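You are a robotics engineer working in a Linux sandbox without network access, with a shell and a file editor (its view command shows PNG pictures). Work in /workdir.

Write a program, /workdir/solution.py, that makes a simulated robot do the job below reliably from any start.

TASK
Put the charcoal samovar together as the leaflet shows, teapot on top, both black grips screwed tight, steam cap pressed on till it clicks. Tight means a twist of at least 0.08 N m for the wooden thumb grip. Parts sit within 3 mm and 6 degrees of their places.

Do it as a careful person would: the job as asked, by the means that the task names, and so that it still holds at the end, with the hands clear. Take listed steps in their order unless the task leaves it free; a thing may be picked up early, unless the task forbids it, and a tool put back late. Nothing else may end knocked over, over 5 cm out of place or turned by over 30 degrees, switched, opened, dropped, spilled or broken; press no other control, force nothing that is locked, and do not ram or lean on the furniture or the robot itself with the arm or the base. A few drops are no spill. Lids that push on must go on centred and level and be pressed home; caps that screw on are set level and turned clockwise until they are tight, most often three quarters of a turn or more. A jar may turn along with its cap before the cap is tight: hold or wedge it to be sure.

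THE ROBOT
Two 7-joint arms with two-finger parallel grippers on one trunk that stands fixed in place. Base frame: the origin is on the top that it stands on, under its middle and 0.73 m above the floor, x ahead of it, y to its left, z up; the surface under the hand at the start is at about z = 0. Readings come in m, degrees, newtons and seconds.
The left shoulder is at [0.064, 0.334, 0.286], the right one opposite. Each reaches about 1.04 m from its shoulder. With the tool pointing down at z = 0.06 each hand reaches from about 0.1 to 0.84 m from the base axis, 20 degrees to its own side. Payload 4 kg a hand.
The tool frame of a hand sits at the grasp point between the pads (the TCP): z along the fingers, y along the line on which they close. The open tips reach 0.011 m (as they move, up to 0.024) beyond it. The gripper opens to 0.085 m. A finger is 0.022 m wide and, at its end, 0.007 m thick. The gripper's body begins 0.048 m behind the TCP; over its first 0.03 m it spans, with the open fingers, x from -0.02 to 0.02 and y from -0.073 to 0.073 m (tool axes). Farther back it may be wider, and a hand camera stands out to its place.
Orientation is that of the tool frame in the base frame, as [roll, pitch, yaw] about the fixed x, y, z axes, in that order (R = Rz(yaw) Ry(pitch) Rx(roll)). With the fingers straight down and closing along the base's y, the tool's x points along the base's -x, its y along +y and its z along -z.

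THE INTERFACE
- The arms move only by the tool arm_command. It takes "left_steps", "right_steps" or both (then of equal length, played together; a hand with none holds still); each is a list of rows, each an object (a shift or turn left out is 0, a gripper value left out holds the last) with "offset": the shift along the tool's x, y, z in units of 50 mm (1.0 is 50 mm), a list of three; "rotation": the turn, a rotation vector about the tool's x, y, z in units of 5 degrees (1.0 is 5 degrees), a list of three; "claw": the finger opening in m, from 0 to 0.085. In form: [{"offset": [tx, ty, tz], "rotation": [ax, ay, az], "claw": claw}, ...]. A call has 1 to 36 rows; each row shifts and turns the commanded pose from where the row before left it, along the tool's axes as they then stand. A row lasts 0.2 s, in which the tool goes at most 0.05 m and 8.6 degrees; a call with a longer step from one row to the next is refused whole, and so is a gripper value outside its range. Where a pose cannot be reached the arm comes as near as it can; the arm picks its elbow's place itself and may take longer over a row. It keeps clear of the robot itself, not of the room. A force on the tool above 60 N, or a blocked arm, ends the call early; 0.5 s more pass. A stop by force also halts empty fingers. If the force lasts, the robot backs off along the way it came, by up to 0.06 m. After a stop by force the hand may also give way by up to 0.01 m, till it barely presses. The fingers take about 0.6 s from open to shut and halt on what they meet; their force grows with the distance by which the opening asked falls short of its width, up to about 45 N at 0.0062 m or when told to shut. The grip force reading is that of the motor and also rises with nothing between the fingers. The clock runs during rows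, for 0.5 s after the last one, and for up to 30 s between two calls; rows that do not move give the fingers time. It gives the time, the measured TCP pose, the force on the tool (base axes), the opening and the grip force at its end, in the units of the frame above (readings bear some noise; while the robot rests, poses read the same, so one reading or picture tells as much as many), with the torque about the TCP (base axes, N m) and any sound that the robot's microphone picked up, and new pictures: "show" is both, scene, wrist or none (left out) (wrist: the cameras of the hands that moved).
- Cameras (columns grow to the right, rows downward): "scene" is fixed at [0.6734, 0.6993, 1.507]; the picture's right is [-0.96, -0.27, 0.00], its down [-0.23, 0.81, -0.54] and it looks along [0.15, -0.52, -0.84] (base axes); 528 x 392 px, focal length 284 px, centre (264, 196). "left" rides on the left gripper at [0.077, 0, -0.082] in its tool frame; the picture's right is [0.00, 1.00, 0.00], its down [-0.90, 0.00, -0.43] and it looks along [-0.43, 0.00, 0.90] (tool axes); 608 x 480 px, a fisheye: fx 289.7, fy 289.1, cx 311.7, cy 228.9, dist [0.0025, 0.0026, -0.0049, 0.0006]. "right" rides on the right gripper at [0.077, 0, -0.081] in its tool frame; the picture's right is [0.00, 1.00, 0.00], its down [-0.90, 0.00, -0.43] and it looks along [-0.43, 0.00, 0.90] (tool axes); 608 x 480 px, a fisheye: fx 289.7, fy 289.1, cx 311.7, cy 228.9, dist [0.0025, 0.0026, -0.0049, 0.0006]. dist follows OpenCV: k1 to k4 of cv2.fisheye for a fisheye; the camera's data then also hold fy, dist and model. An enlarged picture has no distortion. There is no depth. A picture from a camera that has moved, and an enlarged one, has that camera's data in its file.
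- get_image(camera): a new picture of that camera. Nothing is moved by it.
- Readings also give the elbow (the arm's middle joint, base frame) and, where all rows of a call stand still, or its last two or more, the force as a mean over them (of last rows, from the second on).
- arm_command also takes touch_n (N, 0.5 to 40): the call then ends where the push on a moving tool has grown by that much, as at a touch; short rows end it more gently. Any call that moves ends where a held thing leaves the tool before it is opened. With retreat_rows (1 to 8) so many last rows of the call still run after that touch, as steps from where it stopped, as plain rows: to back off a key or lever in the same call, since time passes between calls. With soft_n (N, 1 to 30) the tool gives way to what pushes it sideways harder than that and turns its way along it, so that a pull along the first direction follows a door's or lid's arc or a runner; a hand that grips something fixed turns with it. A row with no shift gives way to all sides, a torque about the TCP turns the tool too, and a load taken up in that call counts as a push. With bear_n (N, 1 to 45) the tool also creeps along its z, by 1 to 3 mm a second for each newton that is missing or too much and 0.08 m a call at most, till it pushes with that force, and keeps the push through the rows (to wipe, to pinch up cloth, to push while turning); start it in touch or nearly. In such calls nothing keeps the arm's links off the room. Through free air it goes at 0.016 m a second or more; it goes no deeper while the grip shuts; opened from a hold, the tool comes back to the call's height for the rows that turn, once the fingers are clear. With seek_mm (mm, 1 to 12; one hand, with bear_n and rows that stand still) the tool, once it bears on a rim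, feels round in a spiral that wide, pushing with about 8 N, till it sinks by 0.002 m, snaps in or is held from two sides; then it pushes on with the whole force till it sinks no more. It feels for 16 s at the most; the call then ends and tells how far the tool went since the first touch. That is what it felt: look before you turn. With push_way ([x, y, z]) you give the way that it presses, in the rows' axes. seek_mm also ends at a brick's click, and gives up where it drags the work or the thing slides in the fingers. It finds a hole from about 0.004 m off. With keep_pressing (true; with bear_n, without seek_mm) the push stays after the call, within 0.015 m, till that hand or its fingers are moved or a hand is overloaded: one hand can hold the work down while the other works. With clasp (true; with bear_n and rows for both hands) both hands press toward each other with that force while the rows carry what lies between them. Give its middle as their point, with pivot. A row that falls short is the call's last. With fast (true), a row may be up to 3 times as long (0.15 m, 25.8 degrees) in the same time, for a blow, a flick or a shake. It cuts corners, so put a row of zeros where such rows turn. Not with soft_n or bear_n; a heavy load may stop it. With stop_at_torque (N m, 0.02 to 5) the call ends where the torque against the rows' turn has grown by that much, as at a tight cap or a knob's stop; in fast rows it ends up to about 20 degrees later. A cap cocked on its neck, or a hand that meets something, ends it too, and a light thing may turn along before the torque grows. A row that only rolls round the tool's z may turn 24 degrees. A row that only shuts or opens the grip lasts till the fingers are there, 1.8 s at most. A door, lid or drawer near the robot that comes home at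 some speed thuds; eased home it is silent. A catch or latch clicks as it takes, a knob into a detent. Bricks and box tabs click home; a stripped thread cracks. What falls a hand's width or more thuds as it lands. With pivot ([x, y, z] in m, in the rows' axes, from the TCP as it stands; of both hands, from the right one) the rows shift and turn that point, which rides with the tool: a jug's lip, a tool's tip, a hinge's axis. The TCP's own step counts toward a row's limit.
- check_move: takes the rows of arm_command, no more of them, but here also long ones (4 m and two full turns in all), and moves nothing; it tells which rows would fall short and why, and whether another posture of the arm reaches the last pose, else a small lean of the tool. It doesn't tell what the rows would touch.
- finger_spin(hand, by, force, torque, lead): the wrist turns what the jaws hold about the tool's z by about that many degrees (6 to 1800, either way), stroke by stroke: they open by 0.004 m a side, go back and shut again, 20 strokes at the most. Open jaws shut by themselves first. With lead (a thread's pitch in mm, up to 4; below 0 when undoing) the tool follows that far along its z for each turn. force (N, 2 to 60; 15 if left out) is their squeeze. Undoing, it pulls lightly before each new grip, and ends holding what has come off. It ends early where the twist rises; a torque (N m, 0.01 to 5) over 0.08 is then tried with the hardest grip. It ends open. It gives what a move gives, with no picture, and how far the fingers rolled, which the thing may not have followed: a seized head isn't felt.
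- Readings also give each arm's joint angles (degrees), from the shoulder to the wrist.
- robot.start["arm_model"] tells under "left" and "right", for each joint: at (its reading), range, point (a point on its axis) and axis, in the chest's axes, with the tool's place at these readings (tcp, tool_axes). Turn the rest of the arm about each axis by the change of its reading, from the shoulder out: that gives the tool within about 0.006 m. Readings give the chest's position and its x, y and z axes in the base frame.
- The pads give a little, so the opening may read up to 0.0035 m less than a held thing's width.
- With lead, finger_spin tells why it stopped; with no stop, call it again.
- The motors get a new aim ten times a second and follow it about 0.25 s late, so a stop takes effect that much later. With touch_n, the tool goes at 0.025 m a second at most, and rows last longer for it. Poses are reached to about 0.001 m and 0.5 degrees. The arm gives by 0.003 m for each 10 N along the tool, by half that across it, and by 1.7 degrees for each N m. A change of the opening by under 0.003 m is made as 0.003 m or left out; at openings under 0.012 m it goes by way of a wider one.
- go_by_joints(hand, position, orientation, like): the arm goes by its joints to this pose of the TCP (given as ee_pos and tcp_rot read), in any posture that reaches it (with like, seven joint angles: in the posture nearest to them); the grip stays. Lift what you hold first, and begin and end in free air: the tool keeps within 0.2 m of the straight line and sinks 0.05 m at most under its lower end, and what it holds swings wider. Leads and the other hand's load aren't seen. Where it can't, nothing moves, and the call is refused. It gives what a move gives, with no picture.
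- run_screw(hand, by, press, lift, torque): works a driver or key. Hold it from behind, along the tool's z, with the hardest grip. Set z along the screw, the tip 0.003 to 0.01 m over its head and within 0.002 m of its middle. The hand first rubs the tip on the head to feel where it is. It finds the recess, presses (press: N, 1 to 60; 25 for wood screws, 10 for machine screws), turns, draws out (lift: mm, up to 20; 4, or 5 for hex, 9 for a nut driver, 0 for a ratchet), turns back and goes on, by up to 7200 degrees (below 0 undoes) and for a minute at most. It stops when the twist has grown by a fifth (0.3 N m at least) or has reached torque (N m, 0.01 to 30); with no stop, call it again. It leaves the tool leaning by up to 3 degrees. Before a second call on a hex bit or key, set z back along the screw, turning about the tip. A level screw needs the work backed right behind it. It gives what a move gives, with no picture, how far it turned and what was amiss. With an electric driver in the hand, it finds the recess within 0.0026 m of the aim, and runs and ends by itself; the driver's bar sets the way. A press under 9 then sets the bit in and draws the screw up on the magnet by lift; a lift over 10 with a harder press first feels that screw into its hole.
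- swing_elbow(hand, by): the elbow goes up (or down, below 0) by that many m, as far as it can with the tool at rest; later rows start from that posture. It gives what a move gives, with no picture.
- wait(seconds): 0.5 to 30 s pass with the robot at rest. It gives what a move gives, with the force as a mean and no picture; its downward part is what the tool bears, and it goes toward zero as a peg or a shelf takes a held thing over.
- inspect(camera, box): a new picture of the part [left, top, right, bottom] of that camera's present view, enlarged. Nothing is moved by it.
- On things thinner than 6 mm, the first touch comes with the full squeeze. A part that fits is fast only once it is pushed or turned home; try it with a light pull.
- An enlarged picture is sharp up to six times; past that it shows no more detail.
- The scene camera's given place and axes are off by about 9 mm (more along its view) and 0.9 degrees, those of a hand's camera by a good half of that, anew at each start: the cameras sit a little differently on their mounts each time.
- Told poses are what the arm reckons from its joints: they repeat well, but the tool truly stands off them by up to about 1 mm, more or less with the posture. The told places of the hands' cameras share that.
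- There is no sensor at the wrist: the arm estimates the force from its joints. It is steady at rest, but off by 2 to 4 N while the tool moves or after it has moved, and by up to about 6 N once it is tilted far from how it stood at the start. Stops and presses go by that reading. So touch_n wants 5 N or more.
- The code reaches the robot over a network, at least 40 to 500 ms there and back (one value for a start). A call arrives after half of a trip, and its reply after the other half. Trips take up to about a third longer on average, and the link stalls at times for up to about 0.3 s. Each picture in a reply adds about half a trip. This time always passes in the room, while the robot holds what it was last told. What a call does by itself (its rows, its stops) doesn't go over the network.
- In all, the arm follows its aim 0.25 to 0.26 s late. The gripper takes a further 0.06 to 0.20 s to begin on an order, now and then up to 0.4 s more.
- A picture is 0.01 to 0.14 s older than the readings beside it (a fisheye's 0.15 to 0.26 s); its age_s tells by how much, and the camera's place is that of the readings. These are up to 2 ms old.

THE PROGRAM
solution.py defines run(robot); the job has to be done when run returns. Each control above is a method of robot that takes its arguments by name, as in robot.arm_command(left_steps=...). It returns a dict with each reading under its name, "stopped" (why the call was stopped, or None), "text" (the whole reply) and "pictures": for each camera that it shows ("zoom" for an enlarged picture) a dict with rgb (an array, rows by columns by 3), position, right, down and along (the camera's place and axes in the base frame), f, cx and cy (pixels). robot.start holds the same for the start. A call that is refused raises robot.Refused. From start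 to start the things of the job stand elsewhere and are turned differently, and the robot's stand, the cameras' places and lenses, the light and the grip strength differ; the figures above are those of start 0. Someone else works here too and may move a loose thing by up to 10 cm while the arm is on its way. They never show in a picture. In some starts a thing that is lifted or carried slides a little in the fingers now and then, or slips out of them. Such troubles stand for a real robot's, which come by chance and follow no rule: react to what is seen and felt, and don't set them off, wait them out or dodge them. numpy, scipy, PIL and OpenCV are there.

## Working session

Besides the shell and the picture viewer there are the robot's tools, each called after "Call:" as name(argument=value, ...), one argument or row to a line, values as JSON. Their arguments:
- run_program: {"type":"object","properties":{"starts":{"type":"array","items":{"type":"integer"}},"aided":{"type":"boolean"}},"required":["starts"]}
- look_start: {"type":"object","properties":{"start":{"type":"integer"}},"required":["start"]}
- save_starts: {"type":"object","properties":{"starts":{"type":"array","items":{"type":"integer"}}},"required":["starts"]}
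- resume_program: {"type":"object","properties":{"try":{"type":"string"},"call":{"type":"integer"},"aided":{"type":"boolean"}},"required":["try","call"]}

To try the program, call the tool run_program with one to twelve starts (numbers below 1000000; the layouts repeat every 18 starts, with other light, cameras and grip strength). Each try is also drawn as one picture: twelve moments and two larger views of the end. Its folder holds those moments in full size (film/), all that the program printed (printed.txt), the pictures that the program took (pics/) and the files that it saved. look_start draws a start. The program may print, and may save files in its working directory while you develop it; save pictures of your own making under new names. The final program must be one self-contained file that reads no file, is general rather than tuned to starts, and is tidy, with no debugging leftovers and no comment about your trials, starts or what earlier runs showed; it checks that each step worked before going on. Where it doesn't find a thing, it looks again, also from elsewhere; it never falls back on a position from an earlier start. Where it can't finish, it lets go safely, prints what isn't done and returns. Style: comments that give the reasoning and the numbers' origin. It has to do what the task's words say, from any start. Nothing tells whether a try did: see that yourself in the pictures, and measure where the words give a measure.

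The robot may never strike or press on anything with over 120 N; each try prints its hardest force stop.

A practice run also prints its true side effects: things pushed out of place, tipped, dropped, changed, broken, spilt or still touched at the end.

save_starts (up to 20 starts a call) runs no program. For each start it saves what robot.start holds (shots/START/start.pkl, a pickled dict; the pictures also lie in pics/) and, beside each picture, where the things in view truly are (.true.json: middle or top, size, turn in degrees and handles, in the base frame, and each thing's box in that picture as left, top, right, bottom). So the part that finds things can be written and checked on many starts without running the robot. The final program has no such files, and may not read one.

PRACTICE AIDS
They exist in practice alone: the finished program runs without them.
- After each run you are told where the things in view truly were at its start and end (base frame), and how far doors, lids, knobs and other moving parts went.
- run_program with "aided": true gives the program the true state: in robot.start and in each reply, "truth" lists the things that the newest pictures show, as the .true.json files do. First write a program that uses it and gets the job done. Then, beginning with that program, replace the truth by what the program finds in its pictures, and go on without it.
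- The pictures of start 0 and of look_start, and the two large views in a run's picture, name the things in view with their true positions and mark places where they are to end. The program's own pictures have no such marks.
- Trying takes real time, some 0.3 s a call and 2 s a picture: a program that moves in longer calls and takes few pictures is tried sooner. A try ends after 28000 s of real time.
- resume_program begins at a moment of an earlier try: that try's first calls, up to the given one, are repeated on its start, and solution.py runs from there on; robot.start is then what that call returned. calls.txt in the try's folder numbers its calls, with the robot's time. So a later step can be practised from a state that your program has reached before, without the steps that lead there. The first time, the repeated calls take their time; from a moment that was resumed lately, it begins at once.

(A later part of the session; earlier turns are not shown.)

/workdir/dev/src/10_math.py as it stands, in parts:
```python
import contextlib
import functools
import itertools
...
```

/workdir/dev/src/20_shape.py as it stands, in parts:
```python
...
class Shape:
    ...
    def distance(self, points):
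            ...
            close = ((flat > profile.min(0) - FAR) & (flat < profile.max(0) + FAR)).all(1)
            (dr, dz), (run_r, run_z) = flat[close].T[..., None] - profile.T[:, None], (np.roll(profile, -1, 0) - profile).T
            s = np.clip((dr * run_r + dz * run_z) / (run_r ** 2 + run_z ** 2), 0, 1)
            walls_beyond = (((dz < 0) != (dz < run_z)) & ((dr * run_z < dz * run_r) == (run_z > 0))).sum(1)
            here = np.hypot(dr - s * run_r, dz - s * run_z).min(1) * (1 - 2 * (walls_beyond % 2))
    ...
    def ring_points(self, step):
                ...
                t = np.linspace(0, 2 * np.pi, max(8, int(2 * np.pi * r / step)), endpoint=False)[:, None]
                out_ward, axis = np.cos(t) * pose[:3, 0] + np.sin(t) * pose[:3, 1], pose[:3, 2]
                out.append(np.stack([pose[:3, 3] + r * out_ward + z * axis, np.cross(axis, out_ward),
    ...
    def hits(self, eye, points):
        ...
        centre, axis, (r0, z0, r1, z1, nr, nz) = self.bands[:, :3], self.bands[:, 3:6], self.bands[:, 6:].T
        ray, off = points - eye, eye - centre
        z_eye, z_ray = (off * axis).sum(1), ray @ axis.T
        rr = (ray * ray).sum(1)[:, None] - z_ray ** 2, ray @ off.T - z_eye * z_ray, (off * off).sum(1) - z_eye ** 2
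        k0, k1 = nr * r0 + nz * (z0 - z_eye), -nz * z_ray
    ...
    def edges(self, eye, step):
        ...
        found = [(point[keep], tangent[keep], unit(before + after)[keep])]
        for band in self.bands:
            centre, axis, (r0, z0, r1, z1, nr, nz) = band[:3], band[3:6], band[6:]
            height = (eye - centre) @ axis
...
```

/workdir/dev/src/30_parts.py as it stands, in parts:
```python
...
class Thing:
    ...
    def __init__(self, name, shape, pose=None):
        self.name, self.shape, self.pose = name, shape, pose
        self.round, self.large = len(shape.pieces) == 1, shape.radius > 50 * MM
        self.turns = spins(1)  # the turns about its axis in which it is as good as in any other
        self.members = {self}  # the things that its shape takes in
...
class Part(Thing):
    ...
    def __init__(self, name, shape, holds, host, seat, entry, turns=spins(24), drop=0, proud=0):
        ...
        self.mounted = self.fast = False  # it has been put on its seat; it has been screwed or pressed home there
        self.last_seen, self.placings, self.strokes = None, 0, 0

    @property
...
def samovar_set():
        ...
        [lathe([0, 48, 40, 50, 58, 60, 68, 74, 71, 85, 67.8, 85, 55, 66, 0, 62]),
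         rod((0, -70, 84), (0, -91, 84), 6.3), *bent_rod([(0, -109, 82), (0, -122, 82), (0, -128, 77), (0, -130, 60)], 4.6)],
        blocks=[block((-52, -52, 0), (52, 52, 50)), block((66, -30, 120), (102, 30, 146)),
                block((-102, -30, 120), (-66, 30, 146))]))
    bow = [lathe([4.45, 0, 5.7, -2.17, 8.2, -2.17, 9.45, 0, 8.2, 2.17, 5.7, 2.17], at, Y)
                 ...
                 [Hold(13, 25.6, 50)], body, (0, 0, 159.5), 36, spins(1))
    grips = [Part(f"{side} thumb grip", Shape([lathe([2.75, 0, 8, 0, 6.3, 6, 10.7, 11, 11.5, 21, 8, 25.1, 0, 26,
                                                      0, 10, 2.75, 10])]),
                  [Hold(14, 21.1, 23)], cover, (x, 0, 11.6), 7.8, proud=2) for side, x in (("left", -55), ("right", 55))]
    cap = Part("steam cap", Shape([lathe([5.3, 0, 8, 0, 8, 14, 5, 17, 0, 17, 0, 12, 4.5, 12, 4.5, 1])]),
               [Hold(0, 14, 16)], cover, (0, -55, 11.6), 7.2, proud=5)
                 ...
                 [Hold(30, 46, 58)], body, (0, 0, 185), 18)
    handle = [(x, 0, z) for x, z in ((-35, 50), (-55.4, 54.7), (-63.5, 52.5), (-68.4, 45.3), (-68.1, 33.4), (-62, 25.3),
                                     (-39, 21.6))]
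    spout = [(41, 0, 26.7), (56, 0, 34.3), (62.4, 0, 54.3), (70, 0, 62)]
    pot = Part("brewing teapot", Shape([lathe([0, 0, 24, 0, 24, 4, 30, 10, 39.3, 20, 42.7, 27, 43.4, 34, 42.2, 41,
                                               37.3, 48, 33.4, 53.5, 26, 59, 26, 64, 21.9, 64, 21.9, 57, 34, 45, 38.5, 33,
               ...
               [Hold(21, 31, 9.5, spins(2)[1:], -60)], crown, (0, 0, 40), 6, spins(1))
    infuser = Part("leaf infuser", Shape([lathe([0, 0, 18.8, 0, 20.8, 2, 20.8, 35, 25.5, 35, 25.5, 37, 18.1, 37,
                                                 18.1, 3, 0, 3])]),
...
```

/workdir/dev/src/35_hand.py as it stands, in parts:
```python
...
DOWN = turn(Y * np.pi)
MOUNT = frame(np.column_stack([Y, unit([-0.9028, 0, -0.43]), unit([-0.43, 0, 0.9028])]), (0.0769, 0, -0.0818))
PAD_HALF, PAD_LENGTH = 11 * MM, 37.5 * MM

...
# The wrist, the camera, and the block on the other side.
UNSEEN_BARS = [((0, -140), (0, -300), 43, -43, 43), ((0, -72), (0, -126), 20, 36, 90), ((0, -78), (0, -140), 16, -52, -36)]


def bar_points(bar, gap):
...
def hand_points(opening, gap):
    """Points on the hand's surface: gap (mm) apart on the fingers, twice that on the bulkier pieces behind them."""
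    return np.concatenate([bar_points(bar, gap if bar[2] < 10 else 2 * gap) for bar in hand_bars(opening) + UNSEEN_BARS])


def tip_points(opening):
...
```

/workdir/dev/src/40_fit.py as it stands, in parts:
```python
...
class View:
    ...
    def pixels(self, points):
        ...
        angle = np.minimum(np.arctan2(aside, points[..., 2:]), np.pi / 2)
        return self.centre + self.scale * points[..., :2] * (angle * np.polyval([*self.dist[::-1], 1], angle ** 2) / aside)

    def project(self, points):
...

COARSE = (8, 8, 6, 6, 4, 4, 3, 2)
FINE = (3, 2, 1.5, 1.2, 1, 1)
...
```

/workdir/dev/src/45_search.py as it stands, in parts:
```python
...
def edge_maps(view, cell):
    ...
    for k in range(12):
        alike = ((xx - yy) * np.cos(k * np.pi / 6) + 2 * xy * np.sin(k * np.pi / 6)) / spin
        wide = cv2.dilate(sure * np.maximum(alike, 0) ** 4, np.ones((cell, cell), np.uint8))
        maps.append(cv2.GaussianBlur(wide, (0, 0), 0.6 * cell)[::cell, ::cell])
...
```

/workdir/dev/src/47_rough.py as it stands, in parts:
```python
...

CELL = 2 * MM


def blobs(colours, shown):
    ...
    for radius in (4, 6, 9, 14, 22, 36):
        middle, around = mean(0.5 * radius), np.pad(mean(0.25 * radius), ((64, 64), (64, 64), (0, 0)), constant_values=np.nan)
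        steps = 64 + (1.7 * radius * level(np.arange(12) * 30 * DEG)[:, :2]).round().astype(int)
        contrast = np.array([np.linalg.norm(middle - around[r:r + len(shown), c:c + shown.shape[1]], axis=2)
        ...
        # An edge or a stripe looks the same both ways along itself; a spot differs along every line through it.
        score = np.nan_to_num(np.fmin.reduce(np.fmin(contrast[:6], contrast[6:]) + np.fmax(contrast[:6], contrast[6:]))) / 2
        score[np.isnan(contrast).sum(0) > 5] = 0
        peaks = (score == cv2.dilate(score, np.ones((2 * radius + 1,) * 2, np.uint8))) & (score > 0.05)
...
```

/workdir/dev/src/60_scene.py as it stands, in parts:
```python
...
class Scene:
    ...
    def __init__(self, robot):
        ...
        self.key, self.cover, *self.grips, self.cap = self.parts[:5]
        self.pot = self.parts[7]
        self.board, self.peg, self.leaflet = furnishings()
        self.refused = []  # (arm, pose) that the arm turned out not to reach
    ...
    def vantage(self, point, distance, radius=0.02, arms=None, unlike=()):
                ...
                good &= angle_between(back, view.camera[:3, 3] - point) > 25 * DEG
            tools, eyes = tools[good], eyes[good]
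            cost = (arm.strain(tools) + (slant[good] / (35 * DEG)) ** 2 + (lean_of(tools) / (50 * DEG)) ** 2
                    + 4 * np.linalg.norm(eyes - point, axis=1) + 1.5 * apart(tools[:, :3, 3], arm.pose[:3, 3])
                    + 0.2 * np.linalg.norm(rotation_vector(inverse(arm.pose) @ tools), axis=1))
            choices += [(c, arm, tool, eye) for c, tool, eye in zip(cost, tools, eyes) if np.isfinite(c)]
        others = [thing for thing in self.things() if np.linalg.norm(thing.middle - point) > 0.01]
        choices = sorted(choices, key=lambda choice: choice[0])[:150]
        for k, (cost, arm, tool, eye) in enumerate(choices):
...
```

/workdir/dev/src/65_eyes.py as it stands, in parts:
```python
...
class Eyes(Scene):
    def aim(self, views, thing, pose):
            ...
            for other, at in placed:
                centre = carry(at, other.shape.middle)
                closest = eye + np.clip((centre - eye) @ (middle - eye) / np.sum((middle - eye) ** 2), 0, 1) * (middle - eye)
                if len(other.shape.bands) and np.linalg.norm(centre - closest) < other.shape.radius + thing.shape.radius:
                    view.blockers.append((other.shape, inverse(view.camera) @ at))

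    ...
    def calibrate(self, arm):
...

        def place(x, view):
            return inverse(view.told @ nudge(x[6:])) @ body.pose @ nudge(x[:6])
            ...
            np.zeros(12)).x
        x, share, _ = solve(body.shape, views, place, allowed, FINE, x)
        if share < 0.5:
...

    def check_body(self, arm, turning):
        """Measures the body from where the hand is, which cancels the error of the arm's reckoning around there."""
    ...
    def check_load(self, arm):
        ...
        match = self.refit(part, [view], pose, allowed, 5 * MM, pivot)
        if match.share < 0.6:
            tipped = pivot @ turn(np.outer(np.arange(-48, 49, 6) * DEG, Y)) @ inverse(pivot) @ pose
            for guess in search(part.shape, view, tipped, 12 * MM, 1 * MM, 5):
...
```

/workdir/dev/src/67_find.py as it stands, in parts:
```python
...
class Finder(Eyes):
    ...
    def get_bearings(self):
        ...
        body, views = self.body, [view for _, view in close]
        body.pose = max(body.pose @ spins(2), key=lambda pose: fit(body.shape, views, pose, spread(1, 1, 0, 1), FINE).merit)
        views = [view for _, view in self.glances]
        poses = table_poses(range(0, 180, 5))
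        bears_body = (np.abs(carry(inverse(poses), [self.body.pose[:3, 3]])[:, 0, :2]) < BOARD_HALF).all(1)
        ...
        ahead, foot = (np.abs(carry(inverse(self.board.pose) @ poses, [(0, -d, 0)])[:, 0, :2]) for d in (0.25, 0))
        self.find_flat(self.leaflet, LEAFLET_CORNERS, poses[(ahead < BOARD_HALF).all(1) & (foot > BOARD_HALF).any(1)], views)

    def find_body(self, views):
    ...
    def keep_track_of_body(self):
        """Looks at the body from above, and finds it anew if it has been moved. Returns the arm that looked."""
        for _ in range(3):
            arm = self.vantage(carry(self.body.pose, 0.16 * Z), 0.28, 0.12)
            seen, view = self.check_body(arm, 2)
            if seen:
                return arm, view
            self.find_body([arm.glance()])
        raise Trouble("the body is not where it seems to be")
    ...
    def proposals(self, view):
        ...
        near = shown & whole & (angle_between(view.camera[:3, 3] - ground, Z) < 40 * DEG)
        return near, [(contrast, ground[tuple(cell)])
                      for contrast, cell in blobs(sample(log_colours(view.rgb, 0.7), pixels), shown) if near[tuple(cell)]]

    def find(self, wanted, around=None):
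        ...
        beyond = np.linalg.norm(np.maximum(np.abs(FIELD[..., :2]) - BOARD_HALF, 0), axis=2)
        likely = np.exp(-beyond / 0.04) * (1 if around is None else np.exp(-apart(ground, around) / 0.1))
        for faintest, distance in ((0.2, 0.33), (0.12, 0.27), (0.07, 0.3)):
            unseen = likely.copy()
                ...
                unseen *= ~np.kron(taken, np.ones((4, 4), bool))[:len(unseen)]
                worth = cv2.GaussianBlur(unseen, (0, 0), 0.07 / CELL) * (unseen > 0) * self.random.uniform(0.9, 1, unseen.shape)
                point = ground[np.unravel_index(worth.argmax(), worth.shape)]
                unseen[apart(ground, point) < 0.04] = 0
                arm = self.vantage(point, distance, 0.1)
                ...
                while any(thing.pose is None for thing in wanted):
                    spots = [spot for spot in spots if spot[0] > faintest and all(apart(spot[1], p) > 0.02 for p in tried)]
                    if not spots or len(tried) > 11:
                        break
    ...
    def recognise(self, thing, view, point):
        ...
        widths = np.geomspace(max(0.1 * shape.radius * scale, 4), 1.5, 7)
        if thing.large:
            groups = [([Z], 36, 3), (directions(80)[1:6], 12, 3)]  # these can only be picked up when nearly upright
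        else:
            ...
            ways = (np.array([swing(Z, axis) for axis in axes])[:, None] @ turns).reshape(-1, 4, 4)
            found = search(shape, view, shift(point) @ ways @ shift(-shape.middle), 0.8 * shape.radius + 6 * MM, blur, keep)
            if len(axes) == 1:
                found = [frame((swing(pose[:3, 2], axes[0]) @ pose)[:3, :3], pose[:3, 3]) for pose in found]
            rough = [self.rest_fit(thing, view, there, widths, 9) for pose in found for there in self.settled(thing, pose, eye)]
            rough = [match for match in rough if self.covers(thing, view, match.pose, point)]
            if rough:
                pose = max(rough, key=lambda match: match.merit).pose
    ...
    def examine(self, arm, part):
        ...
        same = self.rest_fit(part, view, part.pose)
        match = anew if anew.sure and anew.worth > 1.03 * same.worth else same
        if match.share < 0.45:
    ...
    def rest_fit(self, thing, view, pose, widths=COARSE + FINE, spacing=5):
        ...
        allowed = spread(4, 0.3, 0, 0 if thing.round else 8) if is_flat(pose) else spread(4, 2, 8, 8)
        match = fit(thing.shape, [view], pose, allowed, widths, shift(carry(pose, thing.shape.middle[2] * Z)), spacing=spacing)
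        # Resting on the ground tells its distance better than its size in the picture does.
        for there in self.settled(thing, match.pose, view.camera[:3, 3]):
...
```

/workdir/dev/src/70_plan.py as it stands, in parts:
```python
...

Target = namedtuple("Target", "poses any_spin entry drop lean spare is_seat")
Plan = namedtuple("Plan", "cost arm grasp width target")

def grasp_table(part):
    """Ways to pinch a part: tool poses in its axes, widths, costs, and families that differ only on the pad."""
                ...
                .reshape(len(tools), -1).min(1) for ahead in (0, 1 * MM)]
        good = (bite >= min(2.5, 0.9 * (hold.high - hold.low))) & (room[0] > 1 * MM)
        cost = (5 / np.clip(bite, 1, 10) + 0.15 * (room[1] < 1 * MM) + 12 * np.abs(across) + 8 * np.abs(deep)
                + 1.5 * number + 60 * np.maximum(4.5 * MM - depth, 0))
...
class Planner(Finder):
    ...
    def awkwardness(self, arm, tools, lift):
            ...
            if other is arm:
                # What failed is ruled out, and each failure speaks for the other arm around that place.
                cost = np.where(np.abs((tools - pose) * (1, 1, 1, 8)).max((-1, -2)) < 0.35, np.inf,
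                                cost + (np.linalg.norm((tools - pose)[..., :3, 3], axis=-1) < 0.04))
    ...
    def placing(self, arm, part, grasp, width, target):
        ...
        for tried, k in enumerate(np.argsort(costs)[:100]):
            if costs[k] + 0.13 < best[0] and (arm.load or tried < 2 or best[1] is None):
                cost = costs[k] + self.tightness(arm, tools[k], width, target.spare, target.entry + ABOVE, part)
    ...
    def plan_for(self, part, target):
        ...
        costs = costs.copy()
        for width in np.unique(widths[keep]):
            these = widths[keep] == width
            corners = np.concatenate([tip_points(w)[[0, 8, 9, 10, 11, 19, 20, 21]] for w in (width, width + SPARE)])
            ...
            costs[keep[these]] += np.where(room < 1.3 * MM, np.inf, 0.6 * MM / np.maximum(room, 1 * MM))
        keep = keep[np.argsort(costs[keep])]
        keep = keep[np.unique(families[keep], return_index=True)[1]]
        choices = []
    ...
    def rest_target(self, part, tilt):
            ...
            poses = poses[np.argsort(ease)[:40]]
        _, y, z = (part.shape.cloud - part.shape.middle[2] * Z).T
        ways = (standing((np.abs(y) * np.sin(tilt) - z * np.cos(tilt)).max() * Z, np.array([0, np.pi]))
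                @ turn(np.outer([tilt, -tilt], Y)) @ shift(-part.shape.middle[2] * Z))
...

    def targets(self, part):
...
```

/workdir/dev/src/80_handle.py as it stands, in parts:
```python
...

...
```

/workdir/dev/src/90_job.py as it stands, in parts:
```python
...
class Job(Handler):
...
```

```bash
cd /workdir; rm -rf dev/src_bak044; cp -r dev/src dev/src_bak044; cat > /tmp/e1.py <<'EOF'
exec(open('dev/ed.py').read())
sub('10_math.py',('import contextlib\nimport functools','''"""Puts a charcoal samovar together as its leaflet shows.

Every thing on the table is modelled by its turned profiles, and is found by fitting the model's edges to the pictures
of the hand cameras. A part is measured where it lies, in the fingers and on its seat. One that cannot be taken straight
to its seat is first set down more nearly upright. After any trouble the hands are freed, the scene is looked at again,
and the work goes on with the first part of the leaflet that is not done.
"""

import contextlib
import functools'''))
sub('20_shape.py',('''            (dr, dz), (run_r, run_z) = flat[close].T[..., None] - profile.T[:, None], (np.roll(profile, -1, 0) - profile).T
''','''            dr, dz = flat[close].T[..., None] - profile.T[:, None]
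            run_r, run_z = (np.roll(profile, -1, 0) - profile).T
'''),
('''            walls_beyond = (''','''            # A point is inside the profile if an odd number of its sides lie farther out at that height.
            walls_beyond = ('''),
('''        ray, off = points - eye, eye - centre
''','''        ray, off = points - eye, eye - centre
        # Each band lies on the cone nr * r = k0 + k1 * t along a ray; squared, that is a quadratic in t.
'''),
('''        for band in self.bands:
            centre''','''        for band in self.bands:  # an outward band draws the two lines along which the view grazes it
            centre'''))
s=open('dev/src/20_shape.py').read().replace('out_ward','outward'); open('dev/src/20_shape.py','w').write(s)
sub('30_parts.py',('''         rod((0, -70, 84), (0, -91, 84), 6.3), *bent_rod([(0, -109, 82), (0, -122, 82), (0, -128, 77), (0, -130, 60)], 4.6)],
''','''         rod((0, -70, 84), (0, -91, 84), 6.3),
         *bent_rod([(0, -109, 82), (0, -122, 82), (0, -128, 77), (0, -130, 60)], 4.6)],
'''),
(('''    grips = [Part(''','''    cap = Part('''),'''    grip = Shape([lathe([2.75, 0, 8, 0, 6.3, 6, 10.7, 11, 11.5, 21, 8, 25.1, 0, 26, 0, 10, 2.75, 10])])
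    grips = [Part(f"{side} thumb grip", grip, [Hold(14, 21.1, 23)], cover, (x, 0, 11.6), 7.8, proud=2)
             for side, x in (("left", -55), ("right", 55))]
'''),
('''    handle = [(x, 0, z) for x, z in ((-35, 50), (-55.4, 54.7), (-63.5, 52.5), (-68.4, 45.3), (-68.1, 33.4), (-62, 25.3),
                                     (-39, 21.6))]
''','''    handle = [(-35, 0, 50), (-55.4, 0, 54.7), (-63.5, 0, 52.5), (-68.4, 0, 45.3), (-68.1, 0, 33.4), (-62, 0, 25.3),
              (-39, 0, 21.6)]
'''),
(('''    pot = Part(''','''    infuser = Part('''),'''    belly = lathe([0, 0, 24, 0, 24, 4, 30, 10, 39.3, 20, 42.7, 27, 43.4, 34, 42.2, 41, 37.3, 48, 33.4, 53.5, 26, 59,
                   26, 64, 21.9, 64, 21.9, 57, 34, 45, 38.5, 33, 35, 21, 24, 9, 0, 5])
    # The belly is wider than the jaws and the neck is too low for the pads, so the teapot is held by its handle.
    pot = Part("brewing teapot", Shape([belly], bent_rod(handle, 4.6) + bent_rod(spout, 5.1)),
               [Hold(21, 31, 9.5, spins(2)[1:], -60)], crown, (0, 0, 40), 6, spins(1))
    # The infuser's flange is no wider than the teapot's neck, which stops the finger tips 5 mm short of the seat.
'''))
sub('35_hand.py',('''UNSEEN_BARS = [((0, -140), (0, -300), 43, -43, 43), ((0, -72), (0, -126), 20, 36, 90), ((0, -78), (0, -140), 16, -52, -36)]
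''','''UNSEEN_BARS = [((0, -140), (0, -300), 43, -43, 43), ((0, -72), (0, -126), 20, 36, 90),
               ((0, -78), (0, -140), 16, -52, -36)]
'''),
('''    return np.concatenate([bar_points(bar, gap if bar[2] < 10 else 2 * gap) for bar in hand_bars(opening) + UNSEEN_BARS])
''','''    return np.concatenate([bar_points(bar, gap if bar[2] < 10 else 2 * gap)
                           for bar in hand_bars(opening) + UNSEEN_BARS])
'''),
('''MOUNT = frame(''','''# A hand camera's nominal pose in the tool's axes.
MOUNT = frame('''),
('PAD_HALF, PAD_LENGTH = 11 * MM, 37.5 * MM','PAD_HALF = 11 * MM'))
sub('40_fit.py',('''        return self.centre + self.scale * points[..., :2] * (angle * np.polyval([*self.dist[::-1], 1], angle ** 2) / aside)
''','''        bent = angle * np.polyval([*self.dist[::-1], 1], angle ** 2)
        return self.centre + self.scale * points[..., :2] * (bent / aside)
'''))
sub('45_search.py',('alike = ((xx','agreement = ((xx'),('np.maximum(alike, 0)','np.maximum(agreement, 0)'))
sub('47_rough.py',('''        middle, around = mean(0.5 * radius), np.pad(mean(0.25 * radius), ((64, 64), (64, 64), (0, 0)), constant_values=np.nan)
''','''        middle = mean(0.5 * radius)
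        around = np.pad(mean(0.25 * radius), ((64, 64), (64, 64), (0, 0)), constant_values=np.nan)
'''),
('''        score = np.nan_to_num(np.fmin.reduce(np.fmin(contrast[:6], contrast[6:]) + np.fmax(contrast[:6], contrast[6:]))) / 2
''','''        one_way, other_way = contrast[:6], contrast[6:]
        score = np.nan_to_num(np.fmin.reduce(np.fmin(one_way, other_way) + np.fmax(one_way, other_way))) / 2
'''),
('CELL = 2 * MM\n','CELL = 2 * MM  # the grid of the ground\'s map: fine enough for the 16 mm steam cap\n'))
sub('65_eyes.py',('''                centre = carry(at, other.shape.middle)
                closest = eye + np.clip((centre - eye) @ (middle - eye) / np.sum((middle - eye) ** 2), 0, 1) * (middle - eye)
                if len(other.shape.bands) and np.linalg.norm(centre - closest) < other.shape.radius + thing.shape.radius:
''','''                ray, toward = middle - eye, carry(at, other.shape.middle) - eye
                beside = np.linalg.norm(toward - np.clip(toward @ ray / (ray @ ray), 0, 1) * ray)
                if len(other.shape.bands) and beside < other.shape.radius + thing.shape.radius:
'''),
(('''        def place(x, view):''','''        x, share, _ = solve(body'''),'''        # Twelve numbers are sought: six that move the body, and six that move the camera on its mount.
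        allowed = np.r_[spread(20, 0, 0, 5), spread(8, 12, 1, 1)]
        marks = np.array([(0, 0, 200), (0, 70, 165), (70, -40, 165), (-70, -40, 165)]) * MM

        def place(x, view):
            return inverse(view.told @ nudge(x[6:])) @ body.pose @ nudge(x[:6])

        def misses(u):
            gaps = [carry(place(allowed * u, view), marks) - carry(pose, marks) for view, pose in zip(views, seen)]
            return np.r_[u, np.ravel(gaps) / (0.3 * MM)]

        x = allowed * least_squares(misses, np.zeros(12)).x
'''),
('''Looks at the body from above, and finds it anew if it has been moved. Returns the arm that looked.''','XX') if False else ('''def check_body(self, arm, turning):''','''def check_body(self, arm, turning):'''))
sub('67_find.py',('''        body.pose = max(body.pose @ spins(2), key=lambda pose: fit(body.shape, views, pose, spread(1, 1, 0, 1), FINE).merit)
''','''        body.pose = max(body.pose @ spins(2),
                        key=lambda pose: fit(body.shape, views, pose, spread(1, 1, 0, 1), FINE).merit)
'''),
('''        self.find_flat(self.leaflet, LEAFLET_CORNERS, poses[(ahead < BOARD_HALF).all(1) & (foot > BOARD_HALF).any(1)], views)
''','''        faces_board = (ahead < BOARD_HALF).all(1) & (foot > BOARD_HALF).any(1)
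        self.find_flat(self.leaflet, LEAFLET_CORNERS, poses[faces_board], views)
'''),
('''Looks at the body from above, and finds it anew if it has been moved. Returns the arm that looked.''',
 '''Looks at the body from above, and finds it anew if it has been moved. Returns the view.'''),
('''            seen, view = self.check_body(arm, 2)
            if seen:
                return arm, view
''','''            seen, view = self.check_body(arm, 2)
            if seen:
                return view
'''),
('''        return near, [(contrast, ground[tuple(cell)])
                      for contrast, cell in blobs(sample(log_colours(view.rgb, 0.7), pixels), shown) if near[tuple(cell)]]
''','''        spots = blobs(sample(log_colours(view.rgb, 0.7), pixels), shown)
        return near, [(contrast, ground[tuple(cell)]) for contrast, cell in spots if near[tuple(cell)]]
'''),
('''        for faintest, distance in (''','''        # Each of three sweeps looks from other places, and at fainter spots, than the one before.
        for faintest, distance in ('''),
('''                worth = cv2.GaussianBlur(unseen, (0, 0), 0.07 / CELL) * (unseen > 0) * self.random.uniform(0.9, 1, unseen.shape)
''','''                worth = cv2.GaussianBlur(unseen, (0, 0), 0.07 / CELL) * (unseen > 0)
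                worth = worth * self.random.uniform(0.9, 1, unseen.shape)
'''),
('''                    spots = [spot for spot in spots if spot[0] > faintest and all(apart(spot[1], p) > 0.02 for p in tried)]
''','''                    spots = [(contrast, place) for contrast, place in spots
                             if contrast > faintest and all(apart(place, other) > 0.02 for other in tried)]
'''),
('''            found = search(shape, view, shift(point) @ ways @ shift(-shape.middle), 0.8 * shape.radius + 6 * MM, blur, keep)
''','''            guesses = shift(point) @ ways @ shift(-shape.middle)
            found = search(shape, view, guesses, 0.8 * shape.radius + 6 * MM, blur, keep)
'''),
('''            rough = [self.rest_fit(thing, view, there, widths, 9) for pose in found for there in self.settled(thing, pose, eye)]
''','''            rough = [self.rest_fit(thing, view, there, widths, 9)
                     for pose in found for there in self.settled(thing, pose, eye)]
'''),
('''        match = fit(thing.shape, [view], pose, allowed, widths, shift(carry(pose, thing.shape.middle[2] * Z)), spacing=spacing)
''','''        pivot = shift(carry(pose, thing.shape.middle[2] * Z))
        match = fit(thing.shape, [view], pose, allowed, widths, pivot, spacing=spacing)
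'''),
('''        if thing.large:
            groups''','''        # A group of guesses is: where the axis may point, how many turns about it are tried, how many are kept.
        if thing.large:
            groups'''))
sub('70_plan.py',('''        return Target((poses[:, None] @ ways).reshape(-1, 4, 4), True, 30 * MM, 1.5 * MM * (tilt > 0), MOST_LEAN, SPARE, False)
''','''        return board_target((poses[:, None] @ ways).reshape(-1, 4, 4), 1.5 * MM * (tilt > 0))
'''),
('''def grasp_table(part):''','''def board_target(poses, drop):
    """Places of rest on the board. The last 30 mm are felt for, in case something lies there unseen."""
    return Target(poses, True, 30 * MM, drop, MOST_LEAN, SPARE, False)


def grasp_table(part):'''),
('''Target = namedtuple(''','''# Where a load may go: its poses, whether its turn about its axis is free, the heights from which it may touch and is
# let go, how far the hand may lean there, and how much wider the fingers may open.
Target = namedtuple('''),
('''Where a part may go next, the best first: its seat, a rest from which it falls nearer to upright, any rest.''',
 '''Where a part may go next, the best first: its seat, a rest where it settles nearer to upright, any rest.'''),
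('''            tool = raised(tool, max(2 * MM - min(self.height(carry(tool, tip_points(w))) for w in (0, width + SPARE)), 0))
''','''            lowest = min(self.height(carry(tool, tip_points(w))) for w in (0, width + SPARE))
            tool = raised(tool, max(2 * MM - lowest, 0))
'''))
sub('80_handle.py',('''        lying = shift(-part.middle * (1, 1, 0) - self.ground(part.middle) * Z) @ part.pose
''','''        lying = shift(-np.r_[part.middle[:2], carry(part.pose, part.shape.cloud)[:, 2].min()]) @ part.pose
'''),
('''        self.set_down(arm, Target(self.free_places(part) @ lying, False, 30 * MM, 1.5 * MM, MOST_LEAN, SPARE, False), False)
''','''        target = board_target(self.free_places(part) @ lying, 1.5 * MM)
        self.set_down(arm, target._replace(any_spin=False), watch=False)
'''))
sub('60_scene.py',('''        self.pot = self.parts[7]
''','''        self.pot, self.infuser, self.lid = self.parts[7:]
'''))
sub('90_job.py',
('''        # The task allows 3 mm and 6 degrees. Two thirds of that are aimed at, as the measurement has its error.
        return max(aside / (3 * MM), abs(up) / (3 * MM), tilt / (6 * DEG)) < (2 / 3 if part.placings < 3 else 1)
''','''        # The task allows 3 mm and 6 degrees. As the measurement has its error, a part that is off by two thirds of
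        # that is set again, twice at most. The infuser cannot be taken out again.
        limit = 2 / 3 if part.placings < 3 and part is not self.infuser else 1
        return max(aside / (3 * MM), abs(up) / (3 * MM), tilt / (6 * DEG)) < limit
'''),
('''    def stand_over(self, point, yaws, sweep=0.0):
        """Brings an upright hand over point, in that one of its yaws(arm) from which it can best roll by sweep."""
        choices = [(arm.strain(tool_pose(point, yaw - np.linspace(0, sweep, 12))).mean()
                    + 2 * apart(arm.pose[:3, 3], point), arm, tool_pose(point, yaw))
                   for arm in self.arms for yaw in yaws(arm)]
''','''    def stand_over(self, point, facing=None, sweep=0.0):
        """Brings an upright hand over point, where it can roll on by sweep. Returns the arm and the tool's goal.

        The fingers close across the heading facing, or else across the line from the arm's shoulder.
        """
        choices = [(arm.strain(tool_pose(point, yaw - np.linspace(0, sweep, 12))).mean()
                    + 2 * apart(arm.pose[:3, 3], point), arm, tool_pose(point, yaw)) for arm in self.arms
                   for yaw in ([heading(point - arm.shoulder)] if facing is None else [facing, facing + np.pi])]
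'''),
('self.stand_over(point, lambda arm: (radial, radial + np.pi), STROKE)','self.stand_over(point, radial, STROKE)'),
('self.stand_over(point, lambda arm: [heading(point - arm.shoulder)])','self.stand_over(point)'),
('wide = self.keep_track_of_body()[1]','wide = self.keep_track_of_body()'),
('''    def advance(self, part):''','''    def centre(self, infuser):
        """The infuser may land 2 mm aside in the teapot. The fingers then close loosely round its 51 mm flange."""
        error, opening = (infuser.pose - infuser.due())[:3, 3], 52.5 * MM
        if apart(error, 0) < 1.7 * MM:
            return
        point = carry(infuser.due(), (34 * MM + tip_reach(opening)) * Z)  # the flange begins 35 mm over its foot
        arm, tool = self.stand_over(point, heading(error) + np.pi / 2)
        arm.fingers(opening + SPARE)
        if not arm.sink(tool, 30 * MM, 0, 5 * MM, TOUCH + 3):
            arm.fingers(opening)
        self.let_go(arm)
        self.measure_again(infuser.host)
        self.verify(infuser)

    def advance(self, part):'''),
('''        if last is self.parts[-1]:
''','''        if last is self.infuser:
            self.centre(last)
        if last is self.lid:
'''),
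('(self.cap, self.parts[-1])','(self.cap, self.lid)'))
EOF
python /tmp/e1.py && awk 'length>120 {print FILENAME":"FNR": "length}' dev/src/*.py; grep -n "PAD_LENGTH\|keep_track_of_body" dev/src/*.py; dev/build.sh; ls runs/044_start115/state_*
```

```text
dev/src/67_find.py:61:    def keep_track_of_body(self):
dev/src/90_job.py:155:        wide = self.keep_track_of_body()
dev/src/90_job.py:232:                        self.keep_track_of_body()
2115 solution.py
runs/044_start115/state_047_bearings.pkl
runs/044_start115/state_123_tap_key.pkl
runs/044_start115/state_137_tap_key.pkl
runs/044_start115/state_165_ring_cover.pkl
runs/044_start115/state_190_left_thumb_grip.pkl
runs/044_start115/state_213_left_thumb_grip.pkl
runs/044_start115/state_263_right_thumb_grip.pkl
runs/044_start115/state_287_right_thumb_grip.pkl
runs/044_start115/state_337_steam_cap.pkl
runs/044_start115/state_362_steam_cap.pkl
runs/044_start115/state_406_chimney_damper.pkl
runs/044_start115/state_430_teapot_crown.pkl
runs/044_start115/state_455_brewing_teapot.pkl
runs/044_start115/state_483_leaf_infuser.pkl
runs/044_start115/state_515_leaf_infuser.pkl
runs/044_start115/state_518_leaf_infuser.pkl
runs/044_start115/state_521_leaf_infuser.pkl
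runs/044_start115/state_524_leaf_infuser.pkl
runs/044_start115/state_527_leaf_infuser.pkl
runs/044_start115/state_530_leaf_infuser.pkl
runs/044_start115/state_533_leaf_infuser.pkl
runs/044_start115/state_536_leaf_infuser.pkl
runs/044_start115/state_539_leaf_infuser.pkl
runs/044_start115/state_542_leaf_infuser.pkl
runs/044_start115/state_545_leaf_infuser.pkl
```

```bash
cd /workdir; sh dev/resume.sh runs/044_start115/state_483_leaf_infuser.pkl dev/truthscene.py dev/hooks.py dev/lim.py
```

```text
2305 solution.py
```

Call:
resume_program(
  try="044_start115",
  call=483,
  aided=true,
)

```text
start 115: the program ran to its end; ended at 1180 s after 82 calls; force stops 0; side effects: none; picture: runs/045_start115/film.png
truly, at the start (base frame, m): charcoal samovar middle [0.488, -0.152, 0.112], turned -141.0 degrees; tap key middle [0.658, -0.022, 0.042], turned -120.0 degrees; ring cover middle [0.636, -0.306, 0.025], turned 133.0 degrees; chimney damper middle [0.674, -0.468, 0.025], turned 66.0 degrees; teapot crown middle [0.235, 0.14, 0.035], turned -166.0 degrees; brewing teapot middle [0.315, -0.023, 0.045], turned 155.0 degrees; leaf infuser middle [0.44, 0.216, 0.031], turned -135.0 degrees; teapot cover middle [0.548, 0.053, 0.027], turned 76.0 degrees; wooden thumb grip middle [0.803, -0.21, 0.025], turned 106.0 degrees; wooden thumb grip middle [0.866, -0.277, 0.025], turned 174.0 degrees; steam cap middle [0.723, -0.101, 0.021], turned -95.0 degrees; samovar leaflet middle [0.447, -0.474, 0.133], turned 130.0 degrees; samovar board middle [0.515, -0.097, 0.018], turned 133.0 degrees
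truly, at the end (base frame, m): charcoal samovar middle [0.488, -0.152, 0.112], turned -141.0 degrees; tap key middle [0.444, -0.098, 0.12], turned -141.0 degrees; ring cover middle [0.507, -0.176, 0.184], turned -142.0 degrees; chimney damper middle [0.507, -0.176, 0.217], turned 61.0 degrees; teapot crown middle [0.507, -0.176, 0.22], turned -172.0 degrees; brewing teapot middle [0.506, -0.175, 0.27], turned -141.0 degrees; leaf infuser middle [0.506, -0.175, 0.285], turned -142.0 degrees; teapot cover middle [0.507, -0.175, 0.311], turned 71.0 degrees; wooden thumb grip middle [0.463, -0.211, 0.196], turned 129.0 degrees; wooden thumb grip middle [0.55, -0.142, 0.196], turned 178.0 degrees; steam cap middle [0.472, -0.133, 0.192], turned -87.0 degrees; samovar leaflet middle [0.447, -0.474, 0.133], turned 130.0 degrees
['The samovar is put together.', 'END t1180 cpu 25']
```

```bash
cd /workdir; cut -c1-170 runs/045_start115/log.txt
```

```text
t1055 call 483 ADVANCE leaf infuser
t1055 cpu 4 PLAN leaf infuser right cost 4.19 w 51 lean 0 tip [-0.  0. 32.] seat
  001_examine_leaf_infuser anew 0.79 1551 d [-0.1 -1.9  0. ] [-0. -0. -0.] TRUE [-1.  0. -0.] tilt 0/0
  sink False [-0.1  0.4  0.2] F [0.8, -0.3, 1.1] op 65.3
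  002_held_leaf_infuser sh 0.83 len 1857 d [ 0.3 -0.4  0.2] [ 0.4 -0.  -0. ] TRUE [-1. -0. -0.] tilt 0/0
  003_samovar_body sh 0.73 len 1580 d [-0.5 -0.2  0. ] [0. 0. 0.] TRUE [-0.6 -0.2] 0
  004_brewing_teapot sh 0.82 len 6137 d [0.3 0.1 0. ] [ 0.  0. -0.] TRUE [-1. -1. -0.] tilt 0/0 dyaw 0
  006_held_leaf_infuser sh 0.82 len 1839 d [ 0. -0. -0.] [-0.  0.  0.] TRUE [-1. -0. -0.] tilt 0/0
  sink False [0.8 1.  0.2] F [0.1, 0.3, 0.2] op 50.8
  007_leaf_infuser sh 0.83 len 3685 d [-1.2 -0.2 -0. ] [-0.3  0.1 -0. ] TRUE [-1. -0. -0.] tilt 0/0
  MISFIT leaf infuser aside 1.1 up 0.2 ang 0.1 due 1.8
  sink False [-0.1  0.2 -0.2] F [0.6, -0.9, 1.5] op 66.5
  009_samovar_body sh 0.68 len 1558 d [0.2 0.6 0. ] [0. 0. 0.] TRUE [-0.3 -0.7] 0
  010_brewing_teapot sh 0.71 len 3334 d [-0.2 -0.   0. ] [0. 0. 0.] TRUE [-1. -1. -0.] tilt 0/0 dyaw 0
  012_leaf_infuser sh 0.70 len 2903 d [-0.2  0.3 -0.8] [-0.1  0.  -0. ] TRUE [-1.  0. -1.] tilt 0/0
  MISFIT leaf infuser aside 1.4 up -0.8 ang 0.1 due 2.1
t1124 call 526 ADVANCE teapot cover
t1124 cpu 13 PLAN teapot cover right cost 1.40 w 14 lean 0 tip [-0. -0. 18.] seat
  014_examine_teapot_cover anew 0.81 1166 d [ 0.1 -0.3  0. ] [-0.  0.  0.] TRUE [-1. -0. -0.] tilt 0/0
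  sink False [ 0.2 -0.5  0.5] F [1.4, 1.1, 1.0] op 27.5
  015_held_teapot_cover sh 0.85 len 1312 d [0.7 0.3 0.2] [0.2 0.1 0. ] TRUE [-1. -0. -1.] tilt 0/0
  016_samovar_body sh 0.63 len 1319 d [ 0.  -0.1  0. ] [0. 0. 0.] TRUE [-0.4 -0.6] 0
  017_leaf_infuser sh 0.83 len 2758 d [ 0.3 -0.2  0. ] [0. 0. 0.] TRUE [-1.  0. -0.] tilt 0/0
  019_held_teapot_cover sh 0.76 len 1168 d [ 0.1 -0.  -0.1] [-0.  0. -0.] TRUE [-1. -0.  0.] tilt 0/0
  sink False [ 1.4  0.6 -0.6] F [-0.2, 0.3, 3.5] op 14.0
  020_teapot_cover sh 0.80 len 2964 d [-0.7 -0.6  0.8] [0. 0. 0.] TRUE [-1. -0. -0.] tilt 0/0
  MISFIT teapot cover aside 1.3 up 0.3 ang 0.0 due 0.7
  022_samovar_body sh 0.72 len 1494 d [-0.1 -0.3 -0. ] [ 0.  0. -0.] TRUE [-0.5 -0.4] 0
  023_brewing_teapot sh 0.77 len 2997 d [0.1 0.2 0. ] [ 0.  0. -0.] TRUE [-1. -1. -0.] tilt 0/0 dyaw 0
  025_samovar_body sh 0.65 len 1300 d [-0.2  0.3  0. ] [0.  0.  0.1] TRUE [-0.2 -0.5] 0
  026_tap_key sh 0.51 len 648 d [-0.8  0.3  0. ] [0.  0.  0.1] TRUE [-1.  0. -0.] tilt 0/0 dyaw -180
The samovar is put together.
END t1180 cpu 25
```

```bash
cd /workdir; cat > /tmp/e2.py <<'EOF'
exec(open('dev/ed.py').read())
sub('30_parts.py',
('''        self.last_seen, self.placings, self.strokes = None, 0, 0
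''','''        self.last_seen = None  # where the search begins if it is lost
        self.placings = self.strokes = 0  # how often it has been put on its seat; how many strokes it has been screwed
'''),
('''        self.round, self.large = len(shape.pieces) == 1, shape.radius > 50 * MM
''','''        self.round = len(shape.pieces) == 1  # it looks the same in every turn about its axis
        self.large = shape.radius > 50 * MM
'''))
sub('40_fit.py',
('''COARSE = (8,''','''# The widths (px) of a fit's rounds: the first ones catch an edge from afar, the last ones tell it from its neighbours.
COARSE = (8,'''))
sub('60_scene.py',
('''            tools, eyes = tools[good], eyes[good]
''','''            tools, eyes = tools[good], eyes[good]
            # Best is an easy posture with an upright hand, a steep and near view, and a short way to get there.
'''),
('''        others = [thing for thing in self.things() if np.linalg.norm(thing.middle - point) > 0.01]
''','''        # Whatever stands near the line of sight, other than the thing looked at, adds to the cost.
        others = [thing for thing in self.things() if np.linalg.norm(thing.middle - point) > 0.01]
'''))
sub('65_eyes.py',
('''        if match.share < 0.6:
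            tipped''','''        if match.share < 0.6:  # it may have slid or tipped by more than a fit can follow
            tipped'''))
sub('67_find.py',
('''        likely = np.exp(-beyond''','''        # Parts lie on the board or just off it. One that was moved or dropped lies about 10 cm from where it was.
        likely = np.exp(-beyond'''),
('''        match = anew if anew.sure and anew.worth > 1.03''','''        # Two fits to the same pose differ by a few percent, so a new pose has to do better than that.
        match = anew if anew.sure and anew.worth > 1.03'''))
sub('70_plan.py',
('''        good = (bite >= min''','''        good = (bite >= min'''),
('''        cost = (5 / np.clip(bite''','''        # All costs are scaled so that 1 is a clear drawback, like a joint at its limit or a lean of 35 degrees.
        # Here the drawbacks are a short or shallow bite, little room, a pinch off the pad's middle and a second hold.
        cost = (5 / np.clip(bite'''),
('''                # What failed is ruled out, and each failure speaks for the other arm around that place.
''','''                # What failed is ruled out, to 40 mm and 20 degrees, and speaks for the other arm around that place.
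'''),
('''        for width in np.unique(widths[keep]):
''','''        for width in np.unique(widths[keep]):  # the corners of the pads need room at both ends of the move
'''),
('''        keep = keep[np.argsort(costs[keep])]
''','''        keep = keep[np.argsort(costs[keep])]  # only the best of each family is kept
'''),
('''            if costs[k] + 0.13 < best[0]''','''            # 0.13 is the least that tightness can add. With the load in hand, more time is spent on the choice.
            if costs[k] + 0.13 < best[0]'''),
('''        _, y, z = (part.shape.cloud''','''        # It is tipped about its own y, to either side, and raised until its lowest point is on the board.
        _, y, z = (part.shape.cloud'''))
sub('80_handle.py',
('''        cost = (5 * (1 - shown)''','''        # Seeing the whole mouth counts most, then a steep view, then a short way on to the seat.
        cost = (5 * (1 - shown)'''),
('''        for offset in [np.zeros(3)] * 2''','''        # Two goes aim at the middle, and four go round it by about the error of a measurement.
        for offset in [np.zeros(3)] * 2'''),
('''            if alike(planned, part.pose, (3''','''            # A plan has 7 mm to spare on each side of the part. If the part is farther off than half that, it is
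            # made anew; each round allows more, so that errors of measurement cannot keep it going for ever.
            if alike(planned, part.pose, (3'''))
sub('90_job.py',
('''Quick strokes stay short of that.''','''Seven strokes stay short of that.'''),
('''        # Twisting on at a tight grip would drag the cover and jolt the body, so the calls are short.
''','''        # Twisting on at a tight grip would drag the cover and jolt the body, so the calls are short. The grip sinks
        # by 2 mm in its three turns, which gives the lead.
'''),
('''        for force in range(10, 50, 5):
''','''        for force in range(10, 50, 5):  # push fits take up to 45 N
'''))
EOF
python /tmp/e2.py && awk 'length>120 {print FILENAME":"FNR": "length}' dev/src/*.py; dev/build.sh; python - <<'EOF'
# unused names check
import ast,re,collections
s=open('/workdir/solution.py').read(); t=ast.parse(s)
defs=[n.name for n in ast.walk(t) if isinstance(n,(ast.FunctionDef,ast.ClassDef))]
defs+=[x.id for n in t.body if isinstance(n,ast.Assign) for tg in n.targets for x in ast.walk(tg) if isinstance(x,ast.Name)]
attrs={n.attr for n in ast.walk(t) if isinstance(n,ast.Attribute) and isinstance(n.ctx,ast.Store)}
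loads=collections.Counter([n.id for n in ast.walk(t) if isinstance(n,ast.Name) and isinstance(n.ctx,ast.Load)]+[n.attr for n in ast.walk(t) if isinstance(n,ast.Attribute) and isinstance(n.ctx,ast.Load)])
print([d for d in [*defs,*attrs] if not loads[d]])
for f in ast.walk(t):
    if isinstance(f,ast.FunctionDef):
        st={n.id for n in ast.walk(f) if isinstance(n,ast.Name) and isinstance(n.ctx,ast.Store)}|{a.arg for a in f.args.args}
        ld={n.id for n in ast.walk(f) if isinstance(n,ast.Name) and isinstance(n.ctx,ast.Load)}
        u=st-ld-{'_'}
        if u: print(f.name,u)
print(re.findall(r'\n\n\n\n+',s).__len__(), 'triple blank')
EOF
grep -n -B3 -A1 "^# ------" solution.py | head -80
```

```text
2131 solution.py
[]
gap {'self'}
seat_target {'self'}
let_go {'self'}
misfit {'self'}
4 triple blank
29-    """All that might have mended it has been tried."""
30-
31-
32:# ---------------------------------------------------------------- rigid motions (4 x 4 matrices, metres, radians)
33-
--
131-
132-
133-
134:# ---------------------------------------------------------------- shapes and the edges that they show
135-
--
271-
272-
273-
274:# ---------------------------------------------------------------- the samovar set (mm, measured from pictures)
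275-
--
399-    return Thing("board", board), Thing("peg", peg), Thing("leaflet", leaflet)
400-
401-
402:# ---------------------------------------------------------------- the hand's outline (tool axes)
403-
--
454-    return np.array([(x, side * (opening / 2 + depth * MM), tip_reach(opening))
455-                     for side in (-1, 1) for depth, xs in ((1.5, across), (6.6, across[::8])) for x in xs])
456-
457:# ---------------------------------------------------------------- pictures, and fitting shapes to them
458-
--
744-    return sorted(found, key=lambda blob: -blob[0])
745-
746-
747:# ---------------------------------------------------------------- one arm
748-
--
926-        return self.view(picture) if picture["f"] > self.lens["f"] else self.glance()
927-
928-
929:# ---------------------------------------------------------------- the table, and ways across it
930-
--
1111-        raise Trouble("no place to look from is within reach")
1112-
1113-
1114:# ---------------------------------------------------------------- keeping track of things by sight
1115-
--
1244-        arm.held = inverse(arm.pose) @ match.pose
1245-
1246-
1247:# ---------------------------------------------------------------- finding things
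1248-
--
1459-        return view.sees(pixels).mean() > 0.6 and beside < 8 * MM * view.f / np.linalg.norm(point - view.camera[:3, 3])
1460-
1461-
1462:# ---------------------------------------------------------------- choosing a grasp
1463-
--
1677-        return [way[1:] for way in sorted(ways, key=lambda way: way[0])]
1678-
1679-
1680:# ---------------------------------------------------------------- taking a part and putting it down
1681-
--
1858-            self.let_go(arm)
1859-
1860-
1861:# ---------------------------------------------------------------- the job
1862-
```

```bash
cd /workdir; cat > dev/build.sh <<'EOF'
#!/bin/sh
# usage: dev/build.sh [extra files appended]
cd /workdir && python - "$@" <<'PY'
import ast,glob,re,sys
s='\n\n\n'.join(open(f).read().strip('\n') for f in sorted(glob.glob('dev/src/*.py')))+'\n'
s=re.sub(r'\n{4,}','\n\n\n',s)+''.join(open(f).read() for f in sys.argv[1:])
ast.parse(s); open('solution.py','w').write(s); print(s.count('\n'),'lines')
PY
EOF
dev/build.sh; grep -n -i "start\b\|trial\|run 0\|debug\|earlier" solution.py; cp solution.py dev/final_046.py
```

```text
2128 lines
746:UPPER_ARM, FOREARM, WRIST = 0.4209, 0.3144, 0.3096  # from the joints' places in robot.start["arm_model"]
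775:        start = robot.start
776:        chest = frame(np.transpose(start["chest axes"]), start["chest position"])
777:        self.shoulder = carry(chest, start["arm_model"][side]["point"][1])
778:        self.lens = start["pictures"][side]
785:        self.note(start)
1051:        """Takes both hands from their start, level and over everything, to near home, and sets the joints in order."""
```

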